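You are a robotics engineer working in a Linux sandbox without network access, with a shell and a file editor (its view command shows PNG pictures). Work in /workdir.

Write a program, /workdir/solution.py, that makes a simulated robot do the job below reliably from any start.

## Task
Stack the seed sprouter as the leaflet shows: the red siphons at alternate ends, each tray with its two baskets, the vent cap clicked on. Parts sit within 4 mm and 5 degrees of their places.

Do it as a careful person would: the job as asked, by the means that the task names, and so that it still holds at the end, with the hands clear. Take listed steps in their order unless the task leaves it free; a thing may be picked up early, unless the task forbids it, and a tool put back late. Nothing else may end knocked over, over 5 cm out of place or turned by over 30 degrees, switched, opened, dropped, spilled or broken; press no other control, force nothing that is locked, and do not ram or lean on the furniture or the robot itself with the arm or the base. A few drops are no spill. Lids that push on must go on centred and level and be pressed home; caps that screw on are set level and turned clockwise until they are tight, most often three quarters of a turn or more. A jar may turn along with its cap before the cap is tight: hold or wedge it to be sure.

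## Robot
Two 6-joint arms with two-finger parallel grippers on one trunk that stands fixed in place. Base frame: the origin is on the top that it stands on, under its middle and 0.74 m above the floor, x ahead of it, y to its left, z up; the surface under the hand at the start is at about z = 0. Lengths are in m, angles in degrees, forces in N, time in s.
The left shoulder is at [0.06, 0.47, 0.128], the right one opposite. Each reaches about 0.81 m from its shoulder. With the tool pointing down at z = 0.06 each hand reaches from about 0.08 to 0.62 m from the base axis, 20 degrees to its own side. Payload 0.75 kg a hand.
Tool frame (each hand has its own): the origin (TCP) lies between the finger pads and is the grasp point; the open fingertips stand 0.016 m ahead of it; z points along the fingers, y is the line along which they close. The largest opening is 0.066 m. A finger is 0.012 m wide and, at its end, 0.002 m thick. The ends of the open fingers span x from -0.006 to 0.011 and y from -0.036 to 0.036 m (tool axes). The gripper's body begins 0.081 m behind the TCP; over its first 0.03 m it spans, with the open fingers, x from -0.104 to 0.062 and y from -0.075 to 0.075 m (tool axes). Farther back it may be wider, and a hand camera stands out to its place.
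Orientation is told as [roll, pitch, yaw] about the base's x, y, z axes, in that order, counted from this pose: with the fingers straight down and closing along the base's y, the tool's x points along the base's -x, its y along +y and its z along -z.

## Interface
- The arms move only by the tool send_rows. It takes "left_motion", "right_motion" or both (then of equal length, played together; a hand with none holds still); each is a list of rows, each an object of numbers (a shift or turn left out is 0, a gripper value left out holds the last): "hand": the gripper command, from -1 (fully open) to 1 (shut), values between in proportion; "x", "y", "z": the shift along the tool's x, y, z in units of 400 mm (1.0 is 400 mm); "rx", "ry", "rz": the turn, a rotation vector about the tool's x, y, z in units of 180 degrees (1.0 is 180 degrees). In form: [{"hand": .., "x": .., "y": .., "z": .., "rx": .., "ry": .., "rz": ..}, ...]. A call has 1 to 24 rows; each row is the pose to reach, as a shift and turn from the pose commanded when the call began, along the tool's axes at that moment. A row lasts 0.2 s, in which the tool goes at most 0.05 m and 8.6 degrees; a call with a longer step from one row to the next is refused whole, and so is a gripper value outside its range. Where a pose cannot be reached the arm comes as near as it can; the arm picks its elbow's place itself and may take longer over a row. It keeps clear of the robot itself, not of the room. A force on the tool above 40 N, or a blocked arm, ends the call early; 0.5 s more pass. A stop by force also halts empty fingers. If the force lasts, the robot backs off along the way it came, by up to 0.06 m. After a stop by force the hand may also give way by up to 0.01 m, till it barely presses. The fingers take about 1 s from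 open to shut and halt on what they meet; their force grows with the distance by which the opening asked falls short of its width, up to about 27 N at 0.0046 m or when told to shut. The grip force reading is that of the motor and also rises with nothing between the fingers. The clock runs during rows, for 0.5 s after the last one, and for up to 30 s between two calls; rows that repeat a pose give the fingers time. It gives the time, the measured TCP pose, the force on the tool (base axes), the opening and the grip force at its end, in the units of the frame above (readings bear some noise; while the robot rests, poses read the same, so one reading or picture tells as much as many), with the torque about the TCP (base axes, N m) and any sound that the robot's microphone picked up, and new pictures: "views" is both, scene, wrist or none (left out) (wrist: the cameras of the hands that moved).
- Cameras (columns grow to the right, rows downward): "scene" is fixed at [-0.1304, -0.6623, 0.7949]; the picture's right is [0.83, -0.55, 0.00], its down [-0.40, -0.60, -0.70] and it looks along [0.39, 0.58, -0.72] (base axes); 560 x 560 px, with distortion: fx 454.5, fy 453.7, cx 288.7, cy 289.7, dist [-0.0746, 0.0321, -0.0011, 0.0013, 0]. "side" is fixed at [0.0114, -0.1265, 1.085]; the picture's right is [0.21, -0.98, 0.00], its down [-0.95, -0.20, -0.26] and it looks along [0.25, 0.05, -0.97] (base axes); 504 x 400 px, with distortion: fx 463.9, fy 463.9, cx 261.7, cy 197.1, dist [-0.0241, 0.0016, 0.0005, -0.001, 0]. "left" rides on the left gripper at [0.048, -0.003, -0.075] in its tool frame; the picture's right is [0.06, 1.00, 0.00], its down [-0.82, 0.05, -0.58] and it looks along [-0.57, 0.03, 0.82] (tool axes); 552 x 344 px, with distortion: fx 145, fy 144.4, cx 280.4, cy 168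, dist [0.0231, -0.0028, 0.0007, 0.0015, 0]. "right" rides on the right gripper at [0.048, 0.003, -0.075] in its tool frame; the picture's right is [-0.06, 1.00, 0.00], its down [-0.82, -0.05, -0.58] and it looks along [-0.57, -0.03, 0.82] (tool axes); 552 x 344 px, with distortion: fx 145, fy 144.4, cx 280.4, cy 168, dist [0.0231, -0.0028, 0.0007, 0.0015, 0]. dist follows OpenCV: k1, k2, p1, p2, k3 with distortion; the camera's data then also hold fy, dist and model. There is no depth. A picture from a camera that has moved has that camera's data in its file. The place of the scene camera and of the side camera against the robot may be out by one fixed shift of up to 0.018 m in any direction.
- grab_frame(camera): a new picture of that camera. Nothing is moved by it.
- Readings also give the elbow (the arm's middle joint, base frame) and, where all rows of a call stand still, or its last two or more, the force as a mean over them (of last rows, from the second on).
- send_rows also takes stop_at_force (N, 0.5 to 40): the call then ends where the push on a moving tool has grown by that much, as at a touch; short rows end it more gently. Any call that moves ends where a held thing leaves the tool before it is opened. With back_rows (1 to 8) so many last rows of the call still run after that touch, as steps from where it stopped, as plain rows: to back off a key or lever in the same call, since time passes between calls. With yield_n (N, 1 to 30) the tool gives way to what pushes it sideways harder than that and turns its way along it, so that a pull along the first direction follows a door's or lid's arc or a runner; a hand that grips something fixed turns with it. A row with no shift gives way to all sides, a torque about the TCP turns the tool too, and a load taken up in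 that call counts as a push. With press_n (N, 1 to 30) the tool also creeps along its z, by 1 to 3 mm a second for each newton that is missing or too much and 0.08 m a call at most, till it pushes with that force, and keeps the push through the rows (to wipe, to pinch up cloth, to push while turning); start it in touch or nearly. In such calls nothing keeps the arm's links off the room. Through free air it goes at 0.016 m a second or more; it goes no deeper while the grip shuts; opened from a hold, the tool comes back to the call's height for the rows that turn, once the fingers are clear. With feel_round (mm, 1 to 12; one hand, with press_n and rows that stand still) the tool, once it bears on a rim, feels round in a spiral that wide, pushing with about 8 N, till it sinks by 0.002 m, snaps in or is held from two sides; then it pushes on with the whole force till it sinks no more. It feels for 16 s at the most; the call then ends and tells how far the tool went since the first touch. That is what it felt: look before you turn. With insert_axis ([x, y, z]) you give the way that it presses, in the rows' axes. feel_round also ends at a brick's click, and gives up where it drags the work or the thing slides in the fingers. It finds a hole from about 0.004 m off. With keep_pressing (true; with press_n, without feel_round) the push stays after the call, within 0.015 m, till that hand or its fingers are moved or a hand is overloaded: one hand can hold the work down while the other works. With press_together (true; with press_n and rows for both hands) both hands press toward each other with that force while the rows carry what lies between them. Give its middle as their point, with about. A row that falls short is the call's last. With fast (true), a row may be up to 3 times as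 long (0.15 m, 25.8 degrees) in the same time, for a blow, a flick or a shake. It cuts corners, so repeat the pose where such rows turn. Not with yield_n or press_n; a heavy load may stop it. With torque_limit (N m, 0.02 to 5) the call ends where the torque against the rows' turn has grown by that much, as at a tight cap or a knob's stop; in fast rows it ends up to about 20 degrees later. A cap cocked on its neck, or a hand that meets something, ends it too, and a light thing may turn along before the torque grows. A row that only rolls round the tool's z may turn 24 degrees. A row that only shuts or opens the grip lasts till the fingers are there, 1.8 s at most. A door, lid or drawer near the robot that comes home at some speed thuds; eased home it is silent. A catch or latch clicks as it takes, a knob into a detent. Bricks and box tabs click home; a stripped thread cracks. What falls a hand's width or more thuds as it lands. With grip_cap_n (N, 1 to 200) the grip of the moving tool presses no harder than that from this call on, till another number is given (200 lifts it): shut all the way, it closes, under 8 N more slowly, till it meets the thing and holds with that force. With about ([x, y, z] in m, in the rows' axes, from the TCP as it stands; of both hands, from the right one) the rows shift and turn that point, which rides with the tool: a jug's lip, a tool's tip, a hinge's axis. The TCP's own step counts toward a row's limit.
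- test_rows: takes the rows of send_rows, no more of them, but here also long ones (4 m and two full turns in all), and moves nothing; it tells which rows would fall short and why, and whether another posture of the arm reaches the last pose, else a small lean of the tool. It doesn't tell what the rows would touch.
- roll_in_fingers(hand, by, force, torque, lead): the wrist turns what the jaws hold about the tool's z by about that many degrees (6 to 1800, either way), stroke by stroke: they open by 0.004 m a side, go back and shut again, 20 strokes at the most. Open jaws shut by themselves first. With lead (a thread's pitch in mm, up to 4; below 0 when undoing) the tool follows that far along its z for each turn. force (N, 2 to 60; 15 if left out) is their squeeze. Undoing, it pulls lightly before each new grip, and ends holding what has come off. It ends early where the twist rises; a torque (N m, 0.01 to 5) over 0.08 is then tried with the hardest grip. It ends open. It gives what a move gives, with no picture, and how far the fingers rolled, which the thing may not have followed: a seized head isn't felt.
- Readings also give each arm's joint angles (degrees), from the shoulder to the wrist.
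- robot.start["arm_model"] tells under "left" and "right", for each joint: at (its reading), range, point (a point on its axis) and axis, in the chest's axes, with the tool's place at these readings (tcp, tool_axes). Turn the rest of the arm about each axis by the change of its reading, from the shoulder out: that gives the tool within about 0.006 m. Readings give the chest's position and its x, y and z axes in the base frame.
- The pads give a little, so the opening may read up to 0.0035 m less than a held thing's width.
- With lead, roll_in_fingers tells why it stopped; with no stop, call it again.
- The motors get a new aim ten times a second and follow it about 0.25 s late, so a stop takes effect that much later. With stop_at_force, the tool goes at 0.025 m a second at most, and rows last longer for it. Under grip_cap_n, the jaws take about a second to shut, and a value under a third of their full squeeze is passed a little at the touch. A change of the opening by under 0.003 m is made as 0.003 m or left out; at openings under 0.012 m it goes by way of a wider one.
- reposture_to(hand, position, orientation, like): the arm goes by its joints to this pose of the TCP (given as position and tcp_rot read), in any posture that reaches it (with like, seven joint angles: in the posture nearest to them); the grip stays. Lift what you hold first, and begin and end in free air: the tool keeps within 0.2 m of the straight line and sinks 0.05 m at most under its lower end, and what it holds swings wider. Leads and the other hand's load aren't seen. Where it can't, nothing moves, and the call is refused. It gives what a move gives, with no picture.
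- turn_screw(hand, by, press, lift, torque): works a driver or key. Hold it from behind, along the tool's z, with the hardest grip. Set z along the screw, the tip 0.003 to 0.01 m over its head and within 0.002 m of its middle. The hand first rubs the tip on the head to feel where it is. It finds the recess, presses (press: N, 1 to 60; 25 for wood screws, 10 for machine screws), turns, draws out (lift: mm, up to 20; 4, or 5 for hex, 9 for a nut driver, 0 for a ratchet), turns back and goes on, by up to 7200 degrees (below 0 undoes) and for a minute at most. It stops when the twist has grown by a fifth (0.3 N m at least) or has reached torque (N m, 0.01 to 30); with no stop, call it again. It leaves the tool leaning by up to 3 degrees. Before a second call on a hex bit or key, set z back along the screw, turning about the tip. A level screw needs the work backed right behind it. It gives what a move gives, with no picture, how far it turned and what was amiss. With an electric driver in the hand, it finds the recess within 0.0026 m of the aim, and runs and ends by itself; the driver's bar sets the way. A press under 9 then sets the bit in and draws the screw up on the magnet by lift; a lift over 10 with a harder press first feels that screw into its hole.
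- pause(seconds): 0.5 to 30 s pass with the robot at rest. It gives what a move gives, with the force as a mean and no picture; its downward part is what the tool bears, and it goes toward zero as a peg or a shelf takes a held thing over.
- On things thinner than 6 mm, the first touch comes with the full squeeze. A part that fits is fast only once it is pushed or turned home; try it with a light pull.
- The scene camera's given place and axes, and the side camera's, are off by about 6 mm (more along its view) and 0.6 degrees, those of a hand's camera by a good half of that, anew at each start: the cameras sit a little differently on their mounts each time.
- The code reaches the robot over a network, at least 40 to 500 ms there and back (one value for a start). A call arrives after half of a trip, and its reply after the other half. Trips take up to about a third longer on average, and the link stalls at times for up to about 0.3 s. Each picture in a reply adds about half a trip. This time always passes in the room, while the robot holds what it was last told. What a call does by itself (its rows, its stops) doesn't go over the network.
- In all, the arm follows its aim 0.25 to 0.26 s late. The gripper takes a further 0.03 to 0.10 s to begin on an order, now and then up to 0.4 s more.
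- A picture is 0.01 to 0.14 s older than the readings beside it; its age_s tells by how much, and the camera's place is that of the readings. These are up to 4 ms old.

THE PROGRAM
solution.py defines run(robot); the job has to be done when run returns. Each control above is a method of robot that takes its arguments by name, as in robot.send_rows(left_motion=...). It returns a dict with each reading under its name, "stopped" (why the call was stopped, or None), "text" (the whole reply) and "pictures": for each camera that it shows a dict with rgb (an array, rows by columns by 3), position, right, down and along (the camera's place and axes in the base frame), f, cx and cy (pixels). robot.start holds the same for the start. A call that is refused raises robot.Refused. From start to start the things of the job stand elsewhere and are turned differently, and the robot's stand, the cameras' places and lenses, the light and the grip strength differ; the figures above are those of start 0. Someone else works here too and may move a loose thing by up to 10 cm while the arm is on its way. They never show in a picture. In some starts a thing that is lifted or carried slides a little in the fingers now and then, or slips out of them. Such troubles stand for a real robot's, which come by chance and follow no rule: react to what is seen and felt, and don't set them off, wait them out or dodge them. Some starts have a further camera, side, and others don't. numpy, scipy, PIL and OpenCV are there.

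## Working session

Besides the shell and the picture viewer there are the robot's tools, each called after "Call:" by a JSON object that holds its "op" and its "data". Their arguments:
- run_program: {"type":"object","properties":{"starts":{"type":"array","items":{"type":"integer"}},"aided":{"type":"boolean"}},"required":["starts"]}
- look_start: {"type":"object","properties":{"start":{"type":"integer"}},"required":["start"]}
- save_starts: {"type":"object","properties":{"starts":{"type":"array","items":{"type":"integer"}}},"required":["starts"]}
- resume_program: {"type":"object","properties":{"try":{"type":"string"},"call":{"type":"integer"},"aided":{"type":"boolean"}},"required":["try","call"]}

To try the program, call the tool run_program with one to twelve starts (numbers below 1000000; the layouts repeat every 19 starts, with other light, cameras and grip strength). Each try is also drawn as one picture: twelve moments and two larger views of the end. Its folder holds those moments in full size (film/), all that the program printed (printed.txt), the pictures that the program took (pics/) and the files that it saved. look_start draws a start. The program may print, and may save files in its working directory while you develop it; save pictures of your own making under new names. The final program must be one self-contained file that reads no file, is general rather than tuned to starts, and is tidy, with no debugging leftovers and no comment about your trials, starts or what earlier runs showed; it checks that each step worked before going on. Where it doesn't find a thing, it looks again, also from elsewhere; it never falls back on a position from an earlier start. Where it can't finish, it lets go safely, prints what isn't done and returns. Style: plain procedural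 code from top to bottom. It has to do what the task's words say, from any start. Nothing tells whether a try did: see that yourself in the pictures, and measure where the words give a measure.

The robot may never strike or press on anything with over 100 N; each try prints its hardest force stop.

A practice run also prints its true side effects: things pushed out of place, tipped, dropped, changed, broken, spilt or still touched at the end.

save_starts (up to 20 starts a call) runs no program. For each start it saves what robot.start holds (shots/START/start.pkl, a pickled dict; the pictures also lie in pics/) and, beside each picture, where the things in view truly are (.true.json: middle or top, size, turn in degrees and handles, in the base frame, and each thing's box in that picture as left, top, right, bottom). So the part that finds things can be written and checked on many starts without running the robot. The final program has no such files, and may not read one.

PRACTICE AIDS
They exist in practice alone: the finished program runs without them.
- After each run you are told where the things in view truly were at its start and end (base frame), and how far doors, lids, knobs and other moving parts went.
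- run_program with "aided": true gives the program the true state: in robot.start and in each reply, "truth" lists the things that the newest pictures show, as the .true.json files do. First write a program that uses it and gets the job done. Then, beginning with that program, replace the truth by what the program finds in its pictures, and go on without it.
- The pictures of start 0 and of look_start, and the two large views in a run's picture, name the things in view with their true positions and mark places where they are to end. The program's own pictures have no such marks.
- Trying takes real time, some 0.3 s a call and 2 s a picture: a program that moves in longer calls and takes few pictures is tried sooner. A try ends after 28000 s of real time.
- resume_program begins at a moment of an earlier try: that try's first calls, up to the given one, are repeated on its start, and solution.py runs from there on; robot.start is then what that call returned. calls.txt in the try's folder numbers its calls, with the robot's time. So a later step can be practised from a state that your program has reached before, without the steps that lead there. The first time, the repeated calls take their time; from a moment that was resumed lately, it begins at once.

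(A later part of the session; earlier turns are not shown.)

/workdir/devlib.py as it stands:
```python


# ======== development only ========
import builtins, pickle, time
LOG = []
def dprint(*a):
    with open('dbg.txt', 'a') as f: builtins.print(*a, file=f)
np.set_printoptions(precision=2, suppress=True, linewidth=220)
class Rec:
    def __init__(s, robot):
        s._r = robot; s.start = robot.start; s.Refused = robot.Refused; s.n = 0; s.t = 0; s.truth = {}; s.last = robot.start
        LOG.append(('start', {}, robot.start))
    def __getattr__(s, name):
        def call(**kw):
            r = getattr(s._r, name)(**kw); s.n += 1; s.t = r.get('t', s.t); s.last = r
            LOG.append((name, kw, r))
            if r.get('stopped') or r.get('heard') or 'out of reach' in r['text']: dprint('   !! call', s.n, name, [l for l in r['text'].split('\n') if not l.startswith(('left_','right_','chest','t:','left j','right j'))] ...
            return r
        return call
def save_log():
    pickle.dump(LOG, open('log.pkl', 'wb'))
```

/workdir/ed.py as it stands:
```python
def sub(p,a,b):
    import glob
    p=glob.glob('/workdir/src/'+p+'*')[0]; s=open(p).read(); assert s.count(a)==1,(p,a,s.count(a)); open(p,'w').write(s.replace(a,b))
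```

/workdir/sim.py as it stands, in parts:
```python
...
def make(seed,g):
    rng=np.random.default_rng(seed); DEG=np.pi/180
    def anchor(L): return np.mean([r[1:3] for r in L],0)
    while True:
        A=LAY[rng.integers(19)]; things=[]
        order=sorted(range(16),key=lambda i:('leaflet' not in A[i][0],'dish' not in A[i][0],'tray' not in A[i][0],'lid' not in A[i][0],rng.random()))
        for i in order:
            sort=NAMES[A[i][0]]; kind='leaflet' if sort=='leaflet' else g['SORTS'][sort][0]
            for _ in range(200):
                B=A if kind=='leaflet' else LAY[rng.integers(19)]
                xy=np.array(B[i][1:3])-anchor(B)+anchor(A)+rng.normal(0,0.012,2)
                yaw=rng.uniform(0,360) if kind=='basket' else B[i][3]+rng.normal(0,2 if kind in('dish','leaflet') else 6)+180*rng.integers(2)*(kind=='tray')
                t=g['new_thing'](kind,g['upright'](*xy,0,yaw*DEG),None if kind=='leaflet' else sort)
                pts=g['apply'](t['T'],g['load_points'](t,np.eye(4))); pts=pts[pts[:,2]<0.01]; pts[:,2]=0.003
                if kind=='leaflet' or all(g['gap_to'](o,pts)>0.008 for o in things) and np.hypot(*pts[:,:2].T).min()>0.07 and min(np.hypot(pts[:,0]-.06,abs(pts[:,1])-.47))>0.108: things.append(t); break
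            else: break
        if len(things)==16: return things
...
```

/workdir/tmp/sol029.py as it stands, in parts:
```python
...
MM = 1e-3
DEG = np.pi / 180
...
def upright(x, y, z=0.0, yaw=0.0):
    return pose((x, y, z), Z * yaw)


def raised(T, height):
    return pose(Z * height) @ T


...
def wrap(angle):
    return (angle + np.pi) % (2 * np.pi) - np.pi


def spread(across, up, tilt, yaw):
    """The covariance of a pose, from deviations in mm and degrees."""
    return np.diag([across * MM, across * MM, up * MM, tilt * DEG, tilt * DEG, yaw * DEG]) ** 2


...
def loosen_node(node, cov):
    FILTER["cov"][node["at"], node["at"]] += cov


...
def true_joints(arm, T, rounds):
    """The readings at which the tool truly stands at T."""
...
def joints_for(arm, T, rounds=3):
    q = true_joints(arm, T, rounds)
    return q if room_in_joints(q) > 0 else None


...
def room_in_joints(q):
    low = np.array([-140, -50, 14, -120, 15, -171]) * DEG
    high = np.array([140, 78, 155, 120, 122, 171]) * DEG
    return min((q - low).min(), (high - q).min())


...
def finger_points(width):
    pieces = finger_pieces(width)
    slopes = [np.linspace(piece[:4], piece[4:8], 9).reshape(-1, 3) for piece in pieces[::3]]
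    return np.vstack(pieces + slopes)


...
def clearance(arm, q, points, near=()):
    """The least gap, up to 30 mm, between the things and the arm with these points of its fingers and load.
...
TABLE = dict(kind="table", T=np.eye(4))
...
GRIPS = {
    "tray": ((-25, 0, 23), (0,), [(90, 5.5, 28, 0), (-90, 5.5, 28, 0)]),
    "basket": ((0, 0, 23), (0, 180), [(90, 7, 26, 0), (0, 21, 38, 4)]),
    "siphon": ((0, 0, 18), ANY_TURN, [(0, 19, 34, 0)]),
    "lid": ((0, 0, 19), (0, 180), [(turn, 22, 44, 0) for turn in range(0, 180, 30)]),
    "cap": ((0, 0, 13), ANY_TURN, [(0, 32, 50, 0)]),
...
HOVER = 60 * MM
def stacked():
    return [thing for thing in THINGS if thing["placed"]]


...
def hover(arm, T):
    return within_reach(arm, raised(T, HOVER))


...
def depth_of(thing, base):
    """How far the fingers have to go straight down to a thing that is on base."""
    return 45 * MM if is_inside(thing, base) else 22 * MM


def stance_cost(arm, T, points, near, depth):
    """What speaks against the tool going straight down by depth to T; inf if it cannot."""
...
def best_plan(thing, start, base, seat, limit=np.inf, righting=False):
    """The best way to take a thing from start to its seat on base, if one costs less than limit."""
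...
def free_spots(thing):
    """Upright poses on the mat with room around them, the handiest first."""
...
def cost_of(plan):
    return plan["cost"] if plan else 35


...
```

```bash
cd /workdir; export OMP_NUM_THREADS=1; cp -r src tmp/src029; python - <<'E'
from ed import sub
sub('p6','''    for tool in (raised(T, depth), T, hover(arm, T)):
        q = joints_for(arm, tool, 1)
        if q is None or room_in_joints(q) < 5 * DEG:
            return np.inf
        gap = clearance(arm, q, points, near)
        if gap < 5 * MM:
            return np.inf
        cost = max(cost, (max(25 * MM - gap, 0) / (10 * MM)) ** 2
                   + (max(25 * DEG - room_in_joints(q), 0) / (15 * DEG)) ** 2)
''','''    for lift in (0, depth, HOVER):
        q = true_joints(arm, hover(arm, T) if lift == HOVER else raised(T, lift), 1)
        room = room_in_joints(q)
        if room < 2 * DEG:
            return np.inf
        gap = clearance(arm, q, points, near)
        if gap < 5 * MM:
            return np.inf
        cost = max(cost, (max(25 * MM - gap, 0) / (10 * MM)) ** 2
                   + (max(25 * DEG - room, 0) / (15 * DEG)) ** 2 + 6 * (room < 5 * DEG))
''')
sub('p6','''np.array([0, 8, -8, 16, -16, 24, -24, 32, -32, 40, -40, 48, -48]) * DEG''','''np.array([0, 8, -8, 16, -16, 24, -24, 32, -32, 40, -40, 46, -46, 52]) * DEG''')
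E
sed -i 's/for _ in range(200):/for _ in range(60):/' sim.py
(timeout 560 python sim.py 0 60 > tmp/s0.txt & timeout 560 python sim.py 60 120 > tmp/s1.txt; wait); cat tmp/s0.txt tmp/s1.txt | cut -c1-230
```

```text
0 far 0.593 39s picks 14 worst (8.1, 'purple basket', [0.443, -0.303], -18, 'r', 0, 24, '') []
1 far 0.713 60s picks 1 worst (0.0, 'tray', [0.18, 0.184], 160, 'l', 90, 0, '') ["FAIL 'lost green basket[0.642 0.058] yaw 98'"]
2 far 0.677 33s picks 15 worst (11.2, 'orange basket', [0.597, 0.057], 139, 'l', 0, 32, '') []
3 far 0.613 38s picks 14 worst (9.9, 'orange basket', [0.478, -0.06], 154, 'r', 0, 8, '') []
4 far 0.628 43s picks 14 worst (8.0, 'purple basket', [0.45, -0.126], 84, 'r', 0, 24, '') []
5 far 0.662 46s picks 14 worst (8.1, 'purple basket', [0.438, -0.185], 70, 'r', 0, 24, '') []
6 far 0.696 47s picks 14 worst (17.7, 'orange basket', [0.575, -0.001], -84, 'r', 90, 40, '') []
7 far 0.583 41s picks 14 worst (7.0, 'purple basket', [0.367, -0.354], 159, 'r', 0, -16, '') []
8 far 0.611 83s picks 16 worst (7.1, 'purple basket', [0.374, -0.407], 150, 'r', 0, -16, '') ['the left arm has no free way; trying again', 'the left arm has no free way; trying again']
9 far 0.619 50s picks 14 worst (10.4, 'orange basket', [0.506, 0.048], -85, 'l', 0, 32, '') []
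10 far 0.598 37s picks 14 worst (7.5, 'green basket', [0.491, 0.056], 52, 'l', 90, -32, '') []
11 far 0.679 40s picks 14 worst (7.1, 'purple basket', [0.431, -0.167], 88, 'r', 0, -16, '') []
60 far 0.629 53s picks 14 worst (6.7, 'purple basket', [0.496, -0.209], -10, 'r', 0, -8, '') []
61 far 0.645 46s picks 16 worst (8.6, 'green basket', [0.619, 0.148], -9, 'l', 0, 24, '') []
62 far 0.597 189s picks 14 worst (8.3, 'siphon', [0.236, -0.031], 77, 'r', 0, -24, '') []
63 far 0.609 46s picks 15 worst (8.9, 'orange basket', [0.494, -0.096], 6, 'r', 90, -32, '') []
64 far 0.693 64s picks 15 worst (16.5, 'orange basket', [0.585, 0.019], -177, 'l', 0, 52, 'T') []
65 far 0.604 46s picks 14 worst (6.9, 'purple basket', [0.435, -0.318], 77, 'r', 0, -16, '') []
66 far 0.569 45s picks 14 worst (8.2, 'purple basket', [0.453, -0.296], -97, 'r', 0, -24, '') []
67 far 0.669 41s picks 14 worst (7.2, 'green basket', [0.615, 0.096], -92, 'l', 90, -32, '') []
```

```bash
cd /workdir; export OMP_NUM_THREADS=1; python - <<'E'
from ed import sub
sub('p6','''    """The cost and the turn of the best way to stand at a thing that is at T, on base."""
    near = [dict(thing, T=T), thing] if base is TABLE else [base, thing] + stacked()
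    fingers, depth = finger_points(opening), depth_of(thing, base)
    best = (np.inf, 0)
    for turn in turns or GRIPS[thing["kind"]][1]:
        if best[0] > 0:
            tool = T @ upright(0, 0, 0, turn * DEG) @ grip
            best = min(best, (stance_cost(arm, tool, fingers, near, depth), turn * DEG))
    return best
''','''    """The cost and the turn of the best way to stand at a thing that is at T, on base.

    As a last resort a basket on the mat is taken askew; it then turns in the closing fingers.
    """
    near = [dict(thing, T=T), thing] if base is TABLE else [base, thing] + stacked()
    fingers, depth = finger_points(opening), depth_of(thing, base)
    options = [(0, turn) for turn in turns or GRIPS[thing["kind"]][1]]
    if base is TABLE and thing["kind"] == "basket":
        options += [(10, turn) for turn in (20, -20, 160, -160)]
    best = (np.inf, 0)
    for cost, turn in options:
        if best[0] > cost:
            tool = T @ upright(0, 0, 0, turn * DEG) @ grip
            best = min(best, (cost + stance_cost(arm, tool, fingers, near, depth), turn * DEG))
    return best
''')
sub('p6','''                    limit = cost + pick_cost + place_cost
''','''                    limit = cost + pick_cost + place_cost
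                    skew = wrap(2 * a) / 2 * (thing["kind"] == "basket")
''')
sub('p6','''tipped @ upright(0, 0, 0, -a),
                                thickness=thickness * MM, opening=opening * MM, cost=limit, key=key,
                                nudge=thing["aim"])''','''tipped @ upright(0, 0, 0, skew - a),
                                thickness=thickness * MM, opening=opening * MM, cost=limit, key=key,
                                skew=skew, nudge=thing["aim"])''')
sub('p6','''        least = cost_of(best_plan(thing, thing["T"], TABLE, thing["T"], limit)) / 2
    best = None
    for count, spot in enumerate(free_spots(thing)):
        if limit < least + 2 + count / 8:
''','''        in_place = best_plan(thing, thing["T"], TABLE, thing["T"], 2 * limit)
        least = in_place["cost"] / 2 if in_place else np.inf
    best = None
    for count, spot in enumerate(free_spots(thing)):
        if limit < least + 2 + count / 8:
''')
sub('p6','''plan["cost"] if plan else 35''','''plan["cost"] if plan else 50''')
sub('p8','''    if thing["base"] is TABLE:
        thing["home"] = thing["T"]
    # While it still stands, its height tells how far it is from the camera.
    loosen_node(thing, spread(1.2, 0.1, 0.4, 1.5))
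''','''    thing["T"] = thing["T"] @ upright(0, 0, 0, plan["skew"])
    if thing["base"] is TABLE:
        thing["home"] = thing["T"]
    # While it still stands, its height tells how far it is from the camera.
    loosen_node(thing, spread(1.2, 0.1, 0.4, 4 if plan["skew"] else 1.5))
''')
E
sed -n '/^def plan_relay/,/^def assign/p' src/p6*.py; timeout 280 python sim.py 1 2 v & timeout 280 python sim.py 8 9 v > tmp/s1.txt; wait; cat tmp/s1.txt
```

```text
def plan_relay(thing, step, limit):
    """The best way to a free spot from which a thing can be stacked, if both cost less than limit."""
    least = 0
    if thing["base"] is TABLE:
        in_place = best_plan(thing, thing["T"], TABLE, thing["T"], 2 * limit)
        least = in_place["cost"] / 2 if in_place else np.inf
    best = None
    for count, spot in enumerate(free_spots(thing)):
        if limit < least + 2 + count / 8:
            break
        onward = plan_step(thing, spot, step, limit - least)
        plan = onward and best_plan(thing, thing["T"], TABLE, spot, limit - onward["cost"])
        if plan:
            best, limit = plan, plan["cost"] + onward["cost"]
    return best


def cost_of(plan):
    return plan["cost"] if plan else 50


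def choose(thing, step):
    """The plan for a thing: straight to its seat, or to a handier spot if that is much easier."""
    plan = plan_step(thing, thing["T"], step)
    if cost_of(plan) > 10:
        plan = plan_relay(thing, step, cost_of(plan) - 4) or plan
    return plan


def assign(sort, first):
   (0.0, 'tray', [0.18, 0.184], 160, 'l', 90, 0, '')
   (3.0, 'green basket', [0.539, 0.29], 114, 'l', 90, 0, '')
   (20.3, 'green basket', [0.642, 0.058], 99, 'l', 90, -40, '')
   (1.4, 'siphon', [0.206, 0.067], -17, 'r', 0, 0, '')
   (0.0, 'tray', [0.244, -0.299], 88, 'r', -90, 0, '')
   (3.9, 'orange basket', [0.474, -0.078], -101, 'r', 90, 8, '')
   (3.8, 'orange basket', [0.533, 0.015], 23, 'l', 90, 24, '')
   (1.3, 'siphon', [0.185, -0.039], 23, 'l', 0, 0, '')
   (0.7, 'tray', [0.345, 0.235], 97, 'l', -90, -8, '')
   (6.9, 'purple basket', [0.496, -0.226], -148, 'r', 0, 16, '')
   (0.6, 'purple basket', [0.419, -0.398], -83, 'r', 90, -8, '')
   (1.3, 'siphon', [0.148, 0.053], 73, 'r', 0, 0, '')
   (1.0, 'lid', [0.386, -0.227], -96, 'r', 120, -16, '')
   (1.0, 'vent cap', [0.199, -0.103], 62, 'r', 0, -16, '')
1 far 0.713 55s picks 14 worst (20.3, 'green basket', [0.642, 0.058], 99, 'l', 90, -40, '') []
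   (0.0, 'tray', [0.105, 0.258], 126, 'l', -90, 0, '')
   (7.0, 'green basket', [0.589, 0.164], 145, 'l', 0, 16, '')
   (0.0, 'green basket', [0.432, 0.397], 167, 'l', 90, 0, '')
   (1.8, 'siphon', [0.207, 0.154], 147, 'l', 0, 8, '')
   (0.0, 'tray', [0.202, -0.216], -75, 'r', 90, 0, '')
   (2.9, 'orange basket', [0.429, 0.142], -163, 'l', 90, 0, '')
   (0.5, 'orange basket', [0.407, -0.022], -71, 'r', 90, 8, '')
   (1.3, 'siphon', [0.086, 0.113], 153, 'l', 0, 0, '')
   (0.0, 'tray', [0.32, 0.289], -92, 'l', 90, 0, '')
   (7.1, 'purple basket', [0.374, -0.407], 150, 'r', 0, -16, '')
   (1.1, 'purple basket', [0.423, -0.158], 130, 'r', 90, 16, '')
   (5.0, 'siphon', [0.091, -0.015], 105, 'r', 0, 16, '')
   (1.0, 'lid', [0.316, -0.203], -86, 'r', 120, -16, '')
   (1.3, 'vent cap', [0.148, -0.056], -51, 'r', 0, -16, '')
8 far 0.611 111s picks 16 worst (7.1, 'purple basket', [0.374, -0.407], 150, 'r', 0, -16, '') ['the left arm has no free way; trying again', 'the left arm has no free way; trying again']
```

```bash
cd /workdir; ls; wc -l src/*.py; cat build.sh; diff -r src tmp/src029 | head -200
```

```text
a5.py
ba.py
ba2.py
ba3.py
base0.py
build.sh
dev1.py
dev2.py
dev3.py
dev4.py
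dev5.py
dev6.py
dev7.py
dev8.py
devlib.py
devq.py
dump.py
ed.py
ex1.py
ex2.py
ex3.py
ex4.py
ex5.py
ex6.py
ex7.py
ex8.py
g1.py
g2.py
g3.py
g4.py
g5.py
g6.py
k1.py
kin0.py
lay.py
lib0.py
m1.py
m2.py
mont.py
pics
plot0.py
rp.py
runs
shots
sim.py
solution.py
src
start0
t1.py
t10.py
t2.py
t3.py
t4.py
t5.py
t6.py
t7.py
t8.py
t9.py
t9b.py
tmp
u1.py
u2.py
u3.py
u4.py
u5.py
u6.py
u7.py
u8.py
v1.py
v2.py
v3.py
v4.py
v5.py
v6.py
v7.py
v8.py
v9.py
vis0.py
w1.py
w10.py
w11.py
w2.py
w3.py
w4.py
w5.py
w6.py
w7.py
w8.py
w9.py
x1.py
x2.py
x3.py
x4.py
x5.py
y1.py
y10.py
y11.py
y12.py
y13.py
y14.py
y2.py
y3.py
y4.py
y5.py
y6.py
y7.py
y8.py
y9.py
z1.py
z2.py
z3.py
z4.py
z5.py
z6.py
z7.py
  273 src/p1_geometry.py
  163 src/p2_arm.py
  243 src/p3_vision.py
  259 src/p4_find.py
  232 src/p5_motion.py
  200 src/p6_plan.py
  157 src/p7_look.py
  383 src/p8_task.py
 1910 total
#!/bin/bash
cd /workdir; cat src/p*.py devlib.py "$@" > solution.py; python -m pyflakes solution.py 2>/dev/null; python -c "import ast;ast.parse(open('solution.py').read())"
diff -r src/p6_plan.py tmp/src029/p6_plan.py
60,63c60,62
<     for lift in (0, depth, HOVER):
<         q = true_joints(arm, hover(arm, T) if lift == HOVER else raised(T, lift), 1)
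<         room = room_in_joints(q)
<         if room < 2 * DEG:
---
>     for tool in (raised(T, depth), T, hover(arm, T)):
>         q = joints_for(arm, tool, 1)
>         if q is None or room_in_joints(q) < 5 * DEG:
69c68
<                    + (max(25 * DEG - room, 0) / (15 * DEG)) ** 2 + 6 * (room < 5 * DEG))
---
>                    + (max(25 * DEG - room_in_joints(q), 0) / (15 * DEG)) ** 2)
74,77c73
<     """The cost and the turn of the best way to stand at a thing that is at T, on base.
< 
<     As a last resort a basket on the mat is taken askew; it then turns in the closing fingers.
<     """
---
>     """The cost and the turn of the best way to stand at a thing that is at T, on base."""
80,82d75
<     options = [(0, turn) for turn in turns or GRIPS[thing["kind"]][1]]
<     if base is TABLE and thing["kind"] == "basket":
<         options += [(10, turn) for turn in (20, -20, 160, -160)]
84,85c77,78
<     for cost, turn in options:
<         if best[0] > cost:
---
>     for turn in turns or GRIPS[thing["kind"]][1]:
>         if best[0] > 0:
87c80
<             best = min(best, (cost + stance_cost(arm, tool, fingers, near, depth), turn * DEG))
---
>             best = min(best, (stance_cost(arm, tool, fingers, near, depth), turn * DEG))
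103c96
<     for pitch in np.array([0, 8, -8, 16, -16, 24, -24, 32, -32, 40, -40, 46, -46, 52]) * DEG:
---
>     for pitch in np.array([0, 8, -8, 16, -16, 24, -24, 32, -32, 40, -40, 48, -48]) * DEG:
118d110
<                     skew = wrap(2 * a) / 2 * (thing["kind"] == "basket")
120c112
<                                 seat=seat @ upright(0, 0, 0, b) @ tipped @ upright(0, 0, 0, skew - a),
---
>                                 seat=seat @ upright(0, 0, 0, b) @ tipped @ upright(0, 0, 0, -a),
122c114
<                                 skew=skew, nudge=thing["aim"])
---
>                                 nudge=thing["aim"])
167,168c159
<         in_place = best_plan(thing, thing["T"], TABLE, thing["T"], 2 * limit)
<         least = in_place["cost"] / 2 if in_place else np.inf
---
>         least = cost_of(best_plan(thing, thing["T"], TABLE, thing["T"], limit)) / 2
181c172
<     return plan["cost"] if plan else 50
---
>     return plan["cost"] if plan else 35
diff -r src/p8_task.py tmp/src029/p8_task.py
45d44
<     thing["T"] = thing["T"] @ upright(0, 0, 0, plan["skew"])
49c48
<     loosen_node(thing, spread(1.2, 0.1, 0.4, 4 if plan["skew"] else 1.5))
---
>     loosen_node(thing, spread(1.2, 0.1, 0.4, 1.5))
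```

```bash
cd /workdir; cat src/p6_plan.py
```

```text
# ---------------------------------------------------------------- choosing a grip

# The leaflet's steps: each sort of part, and its seat on the uppermost tier of the stack.
STEPS = [step for level, colour in enumerate(("green", "orange", "purple")) for step in (
    ("tray", upright(0, 0, 41 * MM, np.pi) if level else upright(0, 0, 47 * MM)),
    (colour + " basket", upright(-56.5 * MM, 0, 9 * MM)),
    (colour + " basket", upright(6.5 * MM, 0, 9 * MM)),
    ("siphon", upright(STUB[0], 0, 9 * MM)))]
STEPS += [("lid", upright(0, 0, 41 * MM)), ("vent cap", upright(0, 0, 10 * MM))]
TIERS = ("dish", "tray", "lid")
TABLE = dict(kind="table", T=np.eye(4))
ANY_TURN = range(0, 360, 15)

# For each kind: the point that the pads take (the divider of a tray, the tab of a basket, the
# knob of the lid) in mm, the turns that leave the thing the same in degrees, and its grips.
# A grip is the hand's turn on the thing, the thickness held, the opening to come with, a cost.
GRIPS = {
    "tray": ((-25, 0, 23), (0,), [(90, 5.5, 28, 0), (-90, 5.5, 28, 0)]),
    "basket": ((0, 0, 23), (0, 180), [(90, 7, 26, 0), (0, 21, 38, 4)]),
    "siphon": ((0, 0, 18), ANY_TURN, [(0, 19, 34, 0)]),
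    "lid": ((0, 0, 19), (0, 180), [(turn, 22, 44, 0) for turn in range(0, 180, 30)]),
    "cap": ((0, 0, 13), ANY_TURN, [(0, 32, 50, 0)]),
    "lying siphon": ((3.5, 0, 12), (0,), [(0, 19, 34, 0), (180, 19, 34, 0)]),
    "lying cap": ((3, 0, 16), (0,), [(0, 32, 50, 0), (180, 32, 50, 0)]),
    "upturned siphon": ((2, 0, 14.5), ANY_TURN, [(0, 19, 34, 0), (180, 19, 34, 0)]),
    "upturned cap": ((0, 0, 13), ANY_TURN, [(0, 32, 50, 0), (180, 32, 50, 0)]),
}
PAD = pose(np.array([3, 0, 8]) * MM)
HOVER = 60 * MM


def stacked():
    return [thing for thing in THINGS if thing["placed"]]


def tiers():
    return sorted((thing for thing in stacked() if thing["kind"] in TIERS), key=lambda thing: thing["T"][2, 3])


def loose(sort):
    return [thing for thing in of_sort(sort) if not thing["placed"]]


def hover(arm, T):
    return within_reach(arm, raised(T, HOVER))


def is_inside(thing, base):
    return base["kind"] == "tray" and thing["kind"] not in TIERS


def depth_of(thing, base):
    """How far the fingers have to go straight down to a thing that is on base."""
    return 45 * MM if is_inside(thing, base) else 22 * MM


def stance_cost(arm, T, points, near, depth):
    """What speaks against the tool going straight down by depth to T; inf if it cannot."""
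    cost = 0
    for lift in (0, depth, HOVER):
        q = true_joints(arm, hover(arm, T) if lift == HOVER else raised(T, lift), 1)
        room = room_in_joints(q)
        if room < 2 * DEG:
            return np.inf
        gap = clearance(arm, q, points, near)
        if gap < 5 * MM:
            return np.inf
        cost = max(cost, (max(25 * MM - gap, 0) / (10 * MM)) ** 2
                   + (max(25 * DEG - room, 0) / (15 * DEG)) ** 2 + 6 * (room < 5 * DEG))
    return cost


def best_turn(arm, thing, T, base, grip, opening, turns=None):
    """The cost and the turn of the best way to stand at a thing that is at T, on base.

    As a last resort a basket on the mat is taken askew; it then turns in the closing fingers.
    """
    near = [dict(thing, T=T), thing] if base is TABLE else [base, thing] + stacked()
    fingers, depth = finger_points(opening), depth_of(thing, base)
    options = [(0, turn) for turn in turns or GRIPS[thing["kind"]][1]]
    if base is TABLE and thing["kind"] == "basket":
        options += [(10, turn) for turn in (20, -20, 160, -160)]
    best = (np.inf, 0)
    for cost, turn in options:
        if best[0] > cost:
            tool = T @ upright(0, 0, 0, turn * DEG) @ grip
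            best = min(best, (cost + stance_cost(arm, tool, fingers, near, depth), turn * DEG))
    return best


def righted(thing):
    """The pose of a fallen thing on a spot of the mat, once it is a quarter turn nearer to upright."""
    T = pose(turn=-Y * np.pi / 2) @ pose(-thing["body"]["middle"])
    return raised(T, -apply(T, thing["body"]["corners"])[:, 2].min())


def best_plan(thing, start, base, seat, limit=np.inf, righting=False):
    """The best way to take a thing from start to its seat on base, if one costs less than limit."""
    point, turns, grips = GRIPS[thing["kind"]]
    tipped, turns = (righted(thing), ANY_TURN) if righting else (np.eye(4), turns)
    origin = thing["base"] if start is thing["T"] else TABLE
    plan = None
    for pitch in np.array([0, 8, -8, 16, -16, 24, -24, 32, -32, 40, -40, 46, -46, 52]) * DEG:
        for spin, thickness, opening, grip_cost in grips:
            grip = hand_at(*np.array(point) * MM, spin * DEG, pitch) @ inv(PAD)
            for arm in ARMS.values():
                key = (arm["name"], spin, pitch)
                cost = grip_cost + (pitch / (16 * DEG)) ** 2
                cost += sum(4 * (key[0] == old[0]) + 4 * (key == old) for old in thing["tried"])
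                if cost >= limit or tilt_of(tipped @ grip) < 125 * DEG:
                    continue
                pick_cost, a = best_turn(arm, thing, start, origin, grip, opening * MM)
                if cost + pick_cost >= limit:
                    continue
                place_cost, b = best_turn(arm, thing, base["T"] @ seat, base, tipped @ grip, opening * MM, turns)
                if cost + pick_cost + place_cost < limit:
                    limit = cost + pick_cost + place_cost
                    skew = wrap(2 * a) / 2 * (thing["kind"] == "basket")
                    plan = dict(arm=arm, thing=thing, grip=upright(0, 0, 0, a) @ grip, base=base,
                                seat=seat @ upright(0, 0, 0, b) @ tipped @ upright(0, 0, 0, skew - a),
                                thickness=thickness * MM, opening=opening * MM, cost=limit, key=key,
                                skew=skew, nudge=thing["aim"])
    return plan


def free_spots(thing):
    """Upright poses on the mat with room around them, the handiest first."""
    here = world_pose(thing)
    points = load_points(thing, np.eye(4))
    grid = np.mgrid[0.1:0.47:0.03, -0.42:0.43:0.03].reshape(2, -1).T
    way = norm(grid - here[:2, 3], axis=1) + 2 * np.maximum(0.25 - norm(grid - tiers()[0]["T"][:2, 3], axis=1), 0)
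    for x, y in grid[np.argsort(way)]:
        for turn in (0,) if thing["kind"] in ROUND else (0, 45, -45, 90):
            spot = upright(x, y, 0, yaw_of(here) + turn * DEG)
            if all(distance(other["body"], apply(inv(other["T"]) @ spot, points)).min() > 18 * MM
                   for other in THINGS if other is not thing and other["hand"] is None):
                yield spot


def grown_stack(step):
    """The tiers that will have been added to the stack when this step's turn comes."""
    tower = tiers()
    for sort, seat in [(sort, seat) for sort, seat in STEPS[:step] if sort in TIERS][len(tower) - 1:]:
        tower.append(dict(new_thing(sort, tower[-1]["T"] @ seat), placed=True))
    return tower[len(tiers()):]


def plan_step(thing, start, step, limit=np.inf):
    """The best way from start to the seat of a step, with the stack as high as it will be by then.

    A thing that has fallen over is first righted where it is.
    """
    if thing["kind"] in FALLEN:
        return best_plan(thing, start, TABLE, start, limit, righting=True)
    added = grown_stack(step)
    THINGS.extend(added)
    plan = best_plan(thing, start, tiers()[-1], STEPS[step][1], limit)
    for tier in added:
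        forget(tier)
    return plan


def plan_relay(thing, step, limit):
    """The best way to a free spot from which a thing can be stacked, if both cost less than limit."""
    least = 0
    if thing["base"] is TABLE:
        in_place = best_plan(thing, thing["T"], TABLE, thing["T"], 2 * limit)
        least = in_place["cost"] / 2 if in_place else np.inf
    best = None
    for count, spot in enumerate(free_spots(thing)):
        if limit < least + 2 + count / 8:
            break
        onward = plan_step(thing, spot, step, limit - least)
        plan = onward and best_plan(thing, thing["T"], TABLE, spot, limit - onward["cost"])
        if plan:
            best, limit = plan, plan["cost"] + onward["cost"]
    return best


def cost_of(plan):
    return plan["cost"] if plan else 50


def choose(thing, step):
    """The plan for a thing: straight to its seat, or to a handier spot if that is much easier."""
    plan = plan_step(thing, thing["T"], step)
    if cost_of(plan) > 10:
        plan = plan_relay(thing, step, cost_of(plan) - 4) or plan
    return plan


def assign(sort, first):
    """Pairs the steps from first on that need a sort of part with the parts that suit them best."""
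    steps = [step for step in range(first, len(STEPS)) if STEPS[step][0] == sort][:len(loose(sort))]
    if len(loose(sort)) < 2:
        return list(zip(steps, loose(sort)))
    costs = [[cost_of(plan_step(thing, thing["T"], step)) for thing in loose(sort)] for step in steps]
    return [(steps[i], loose(sort)[j]) for i, j in zip(*linear_sum_assignment(costs))]
```

```bash
cd /workdir; cat src/p8_task.py
```

```text
# ---------------------------------------------------------------- taking and setting down

# How far a thing is over its seat when it first meets the part that takes it.
MOUTH = {"tray": 6 * MM, "lid": 6 * MM, "basket": 37 * MM, "siphon": 18 * MM, "cap": 18 * MM}
# How far its foot may seem to be over its seat, in mm: while it is held, and once it is let go.
PROUD = {"tray": (3.5, 2.8), "lid": (3.5, 4), "basket": (5.5, 5.5), "siphon": (5.5, 5.5)}
# Where a thing is tried next when it is caught at the mouth: ahead and to the left, in mm.
NUDGES = ((1.4, 0), (-1.4, 0), (0, 1.2), (0, -1.2), (2.6, 0), (-2.6, 0), (0, 0))


def confirm(robot, arm, thing):
    """Looks whether a thing is still where it is thought to be."""
    before = thing["T"]
    loosen_node(thing, spread(1.5, 0, 0, 1.5))
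    view = look(robot, arm)
    if is_gone(thing) or has_tumbled(view, thing):
        if thing["base"] is TABLE or len(thing["tried"]) > 1:
            lose(thing)
            if discover(view, thing["sort"]):
                track(view)
        raise Trouble(f"the {thing['sort']} is not where it was")
    if before[:3, 0] @ thing["T"][:3, 0] < 0:
        raise Trouble(f"the {thing['sort']} lies the other way round")


def rise(robot, arm):
    glide(robot, arm, raised(tool_pose(arm), HOVER), 15 * MM)


def pick(robot, plan):
    arm, thing, grip = plan["arm"], plan["thing"], plan["grip"]
    depth = depth_of(thing, thing["base"])
    arm["plan"] = plan
    set_grip(robot, arm, plan["opening"])
    travel(robot, arm, reach(arm, hover(arm, thing["T"] @ grip)))
    confirm(robot, arm, thing)
    glide(robot, arm, raised(thing["T"] @ grip, depth))
    confirm(robot, arm, thing)
    settle(robot, arm, raised(thing["T"] @ grip, depth), 2.5)
    glide(robot, arm, thing["T"] @ grip)
    settle(robot, arm, thing["T"] @ grip, 1.5)
    set_grip(robot, arm, 0)
    if not is_holding(arm):
        raise Trouble(f"the fingers did not close on the {thing['sort']}")
    thing["T"] = thing["T"] @ upright(0, 0, 0, plan["skew"])
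    if thing["base"] is TABLE:
        thing["home"] = thing["T"]
    # While it still stands, its height tells how far it is from the camera.
    loosen_node(thing, spread(1.2, 0.1, 0.4, 4 if plan["skew"] else 1.5))
    reset_node(thing, predict(look(robot, arm), thing)[0], spread(0.4, 0.3, 0.3, 0.4))
    thing["hand"], arm["held"] = arm, thing
    rise(robot, arm)
    thing.update(base=TABLE, inside=None)
    loosen_grip(arm, 0.3, 0.5)
    look(robot, arm)


def target(plan, lift):
    """The tool pose at which the held thing is by lift over its seat."""
    seat = pose(plan["nudge"]) @ plan["base"]["T"] @ plan["seat"]
    return raised(seat @ inv(in_hand(plan["arm"])), lift)


def misfit(plan):
    """The pose of a thing in the frame of its seat."""
    return inv(plan["base"]["T"] @ plan["seat"]) @ world_pose(plan["thing"])


def is_seated(plan):
    thing, T = plan["thing"], misfit(plan)
    high = apply(T, thing["body"]["corners"] * (1, 1, 0))[:, 2].max()
    held, free = np.array(PROUD[thing["kind"]]) * MM
    if thing["hand"]:
        return high < held and norm(T[:2, 3]) < 4 * MM + norm(plan["nudge"])
    return high < free and norm(T[:2, 3]) < 4 * MM


def lower(robot, plan, mouth):
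    """Brings the held thing to the mouth of its seat, and down in short steps while it follows."""
    arm, is_cap = plan["arm"], plan["thing"]["kind"] == "cap" and plan["base"] is not TABLE
    glide(robot, arm, target(plan, mouth + 6 * MM))
    look(robot, arm)
    settle(robot, arm, swung(arm, target(plan, mouth - 1 * MM), 7 * MM))
    lift = max(mouth - 7 * MM, -4 * MM) if mouth > 10 * MM else -4 * MM
    dip(robot, arm, target(plan, lift))
    if is_cap and misfit(plan)[2, 3] < lift + 3.5 * MM:
        glide(robot, arm, swung(arm, target(plan, 0), 5 * MM), 5 * MM)
        dip(robot, arm, target(plan, -3 * MM))
        press_home(robot, arm)
    while not is_cap and lift > -3 * MM and misfit(plan)[2, 3] < lift + 3.5 * MM:
        lift = max(lift - 8 * MM, -3 * MM)
        glide(robot, arm, target(plan, lift), 5 * MM, learn=False)
    if plan["thing"]["kind"] in TIERS:
        loosen_grip(arm, 0.5, 1.5)
    look(robot, arm, touched=True)


def insert(robot, plan):
    """Lowers the held thing until it is home. If it is caught, it is tried a little to one side.

    A tier that stays on the rim is left there: once it is let go, the cameras see better what is amiss.
    """
    arm, thing, kind = plan["arm"], plan["thing"], plan["thing"]["kind"]
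    mouth = MOUTH[kind]
    for attempt, (ahead, left) in enumerate(NUDGES):
        arm["snapped"] = False
        lower(robot, plan, mouth)
        if arm["snapped"] if kind == "cap" else is_seated(plan):
            return
        lean = (world_pose(thing) - plan["base"]["T"])[:3, 2] * (1, 1, 0)
        if kind in TIERS and misfit(plan)[2, 3] < mouth + 3 * MM and (norm(lean) < 1 * DEG or attempt > 1):
            return
        if kind in TIERS or kind == "basket" and norm(lean) > 1.5 * DEG:
            plan["nudge"] = plan["nudge"] + lean / norm(lean) * 1.2 * MM
        else:
            # Ahead is the hand's forward way; for a basket it is away from the divider.
            outward = plan["base"]["T"][:2, :2] @ plan["seat"][:2, 3]
            x, y = outward if kind == "basket" else -tool_pose(arm)[:2, 0]
            plan["nudge"] = apply(upright(0, 0, 0, np.arctan2(y, x)), np.array([ahead, left, 0]) * MM)
        glide(robot, arm, raised(tool_pose(arm), mouth + 10 * MM - misfit(plan)[2, 3]))
        loosen_grip(arm, 0.5, 2)
        loosen_stack(1, 0.6)
        look(robot, arm, touched=True)
    raise Trouble(f"the {thing['sort']} does not go home")


def confirm_stack(robot, arm, base):
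    for doubt in (0.7, 5):
        loosen_stack(doubt, doubt / 2)
        look(robot, arm)
        if not is_gone(base) or sum(map(in_sight, stacked())) > 1:
            return
    if base["kind"] == "dish":
        lose(base)
    raise Trouble("the stack is not where it was")


def inspect(robot, plan):
    """Looks whether a thing that was let go is in its seat."""
    thing = plan["thing"]
    thing["placed"] = True
    loosen_stack(1, 0.6)
    look(robot, plan["arm"])
    if not in_sight(thing):
        loosen_node(thing, spread(3, 3, 3, 3))
        look(robot, plan["arm"])
    if thing["kind"] in TIERS and not is_gone(thing):
        inspect_tier(robot, plan)
    else:
        thing["placed"] = thing["kind"] == "cap" or is_seated(plan) and not is_gone(thing)


def inspect_tier(robot, plan):
    """A tier that rides on the rim shows it best from the side. It is then aimed the other way next time."""
    thing, base = plan["thing"], plan["base"]
    thing["placed"] = False
    loosen_node(thing, spread(0.5, 1, 1, 0.3))
    for arm in nearer_first():
        if look_from_front(robot, arm, thing):
            break
    if is_seated(plan):
        thing["placed"] = True
        jacobian = np.zeros((6, len(FILTER["cov"])))
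        jacobian[:, thing["at"]] = np.eye(6)
        jacobian[:, base["at"]] = -adjoint(inv(thing["T"]) @ base["T"])
        narrow_filter(jacobian, spread(0.8, 0.2, 0.1, 0.6), -twist(misfit(plan)))
        for covered in [other for other in THINGS if other["inside"] is base]:
            forget(covered)
    else:
        offset = (thing["T"] - base["T"] @ plan["seat"])[:3, 3] * (1, 1, 0)
        thing["aim"] = plan["nudge"] - np.clip(offset / 2, -2 * MM, 2 * MM)


def place(robot, plan):
    arm, thing, base = plan["arm"], plan["thing"], plan["base"]
    aside = pose(-X * 30 * MM * (thing["kind"] in TIERS and base is not TABLE))
    travel(robot, arm, reach(arm, hover(arm, target(plan, 0) @ aside)))
    thing["inside"] = base if is_inside(thing, base) else None
    if base is TABLE:
        look(robot, arm)
        lower(robot, plan, 0)
    else:
        confirm_stack(robot, arm, base)
        insert(robot, plan)
    let_go(robot, plan)
    rise(robot, arm)
    arm["plan"] = None
    if base is not TABLE:
        inspect(robot, plan)


def let_go(robot, plan):
    arm, thing, base = plan["arm"], plan["thing"], plan["base"]
    T = world_pose(thing)
    if base is TABLE:
        if thing["kind"] in FALLEN and tilt_of(T) > 45 * DEG:
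            T = T @ upright(0, 0, 0, np.arctan2(T[2, 1], T[2, 0])) @ inv(righted(thing))
            kind = thing["kind"].replace("lying ", "").replace("upturned", "lying")
            thing.update(kind=kind, shape=SHAPES[kind], body=BODIES[kind], tried=[])
        reset_node(thing, upright(*T[:2, 3], 0, yaw_of(T)), spread(2, 0.05, 0.02, 2))
    else:
        reset_node(thing, T, spread(1.2, 1.5, 1.2, 1.2))
    thing.update(hand=None, base=base)
    arm["held"] = None
    set_grip(robot, arm, plan["thickness"] + 12 * MM)


def park(robot, plan):
    """Sets the held thing down on a free spot, or else where it was taken from."""
    arm, thing = plan["arm"], plan["thing"]
    spots = list(free_spots(thing))
    for limit, places in ((3, spots), (np.inf, [thing["home"]] + spots)):
        for spot in places:
            cost, turn = best_turn(arm, thing, spot, TABLE, inv(in_hand(arm)), plan["opening"])
            spot = spot @ upright(0, 0, 0, turn)
            if cost < limit and way_to(arm, reach(arm, hover(arm, spot @ inv(in_hand(arm))))):
                place(robot, dict(plan, base=TABLE, seat=spot, nudge=np.zeros(3)))
                return
    raise Trouble(f"there is no room for the {thing['sort']}")


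def recover(robot):
    """After a trouble: lifts the hand clear, and sets down what it still holds."""
    for arm in ARMS.values():
        plan = arm["plan"]
        if plan is None:
            continue
        plan["thing"]["tried"].append(plan["key"])
        take_readings(arm, robot.pause(seconds=1))
        if arm["held"] and not is_holding(arm):
            lose(arm["held"])
            arm["held"] = None
        if not arm["held"]:
            set_grip(robot, arm, plan["opening"])
        if clearance(arm, arm["q"], carried_points(arm)) < 15 * MM:
            rise(robot, arm)
        if arm["held"]:
            find_dish(robot)
            park(robot, plan)
        arm["plan"] = None


# ---------------------------------------------------------------- the job

def find_dish(robot):
    if tiers():
        return
    search(robot, "dish", 1)
    if not of_sort("dish"):
        raise Trouble("the dish is not to be seen")
    dish = of_sort("dish")[0]
    dish["placed"] = True
    if dish["T"][1, 0] > 0:
        turn_about(dish)


def find_parts(robot, first):
    """Searches for those parts of the steps from first on whose places are not known."""
    needed = [sort for sort, _ in STEPS[first:]]
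    for sort in SORTS:
        if len(loose(sort)) < needed.count(sort):
            search(robot, sort, needed.count(sort))


def clear_the_way(robot):
    """Moves those parts aside that would be hard to get at once the stack has grown."""
    for sort in SORTS:
        for step, thing in assign(sort, 0):
            plan = choose(thing, step)
            if plan and plan["base"] is TABLE:
                try:
                    recover(robot)
                    pick(robot, plan)
                    place(robot, plan)
                except (Trouble, robot.Refused) as trouble:
                    print(f"{trouble}; going on")


def do_step(robot, step):
    sort = STEPS[step][0]
    recover(robot)
    find_parts(robot, step)
    if not loose(sort):
        raise Trouble(f"no {sort} is to be seen")
    astray = [thing for thing in loose(sort) if thing["base"] is not TABLE]
    thing = astray[0] if astray else assign(sort, step)[0][1]
    plan = choose(thing, step)
    if plan is None:
        lose(thing)
        raise Trouble(f"there is no way to the {sort}")
    pick(robot, plan)
    place(robot, plan)
    return thing["placed"]


def stack_up(robot):
    """Gives the steps that are not done."""
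    for step in range(len(STEPS)):
        for _ in range(12):
            try:
                if do_step(robot, step):
                    break
            except (Trouble, robot.Refused) as trouble:
                print(f"{trouble}; trying again")
        else:
            return STEPS[step:]
    return []


def lean_of_stack(robot):
    """Looks at the stack with both hands. Gives how far the lid is seen to be off the dish's axis."""
    for lowest in range(len(tiers())):
        loosen_stack(1.2, 0.4, lowest)
    dish, lid = tiers()[0], tiers()[-1]
    seen = False
    for arm in nearer_first():
        seen |= look_from_front(robot, arm, lid) and in_sight(dish) and in_sight(lid)
    offset = apply(inv(dish["T"]), lid["T"][:3, 3]) * (1, 1, 0)
    return dish["T"][:3, :3] @ offset if seen else np.zeros(3)


def nudge_lid(robot, shift):
    """Shuts the fingers on the vent cap a little to one side of it, which takes the lid along."""
    cap = of_sort("vent cap")[0]
    goal = upright(*(tiers()[-1]["T"] @ STEPS[-1][1])[:3, 3] + shift, np.arctan2(shift[1], shift[0]))
    point, _, [(_, _, opening, _)] = GRIPS["cap"]
    best = (np.inf, None, None)
    for pitch in np.array([0, 8, -8, 16, -16, 24, -24, 32, -32]) * DEG:
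        for spin in np.array([90, -90, 75, -75, 105, -105]) * DEG:
            for arm in ARMS.values():
                T = goal @ hand_at(*np.array(point) * MM, spin, pitch) @ inv(PAD)
                cost = (pitch / (16 * DEG)) ** 2 + 8 * abs(np.cos(spin))
                if cost < best[0]:
                    cost += stance_cost(arm, T, finger_points(opening * MM), [cap, tiers()[-1]], 22 * MM)
                    best = min(best, (cost, arm, T), key=lambda choice: choice[0])
    _, arm, T = best
    if arm is None:
        raise Trouble("there is no way to the vent cap")
    grip = inv(tiers()[-1]["T"]) @ T
    set_grip(robot, arm, opening * MM)
    travel(robot, arm, reach(arm, hover(arm, T)))
    look(robot, arm)
    glide(robot, arm, raised(tiers()[-1]["T"] @ grip, 22 * MM))
    look(robot, arm)
    glide(robot, arm, tiers()[-1]["T"] @ grip)
    settle(robot, arm, tiers()[-1]["T"] @ grip)
    set_grip(robot, arm, 0)
    set_grip(robot, arm, opening * MM)
    rise(robot, arm)


def straighten(robot):
    """Each tier has a little play on the one below. Where that adds up, the lid is brought back."""
    for _ in range(3):
        lean = lean_of_stack(robot)
        if norm(lean) < 1.3 * MM:
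            return
        nudge_lid(robot, -lean / norm(lean) * min(norm(lean) + 0.5 * MM, 4 * MM))


def run(robot):
    for name in ("left", "right"):
        ARMS[name] = make_arm(robot.start, name)
    left_over = STEPS
    try:
        survey(robot)
        find_dish(robot)
        find_parts(robot, 0)
        clear_the_way(robot)
        left_over = stack_up(robot)
        if not left_over:
            straighten(robot)
    except (Trouble, robot.Refused) as trouble:
        print(trouble)
    for _ in range(3):
        try:
            recover(robot)
            for arm in ARMS.values():
                rest(robot, arm)
            break
        except (Trouble, robot.Refused) as trouble:
            print(trouble)
    print("Not stacked: " + ", ".join(sort for sort, _ in left_over) if left_over else "The sprouter is stacked.")
```

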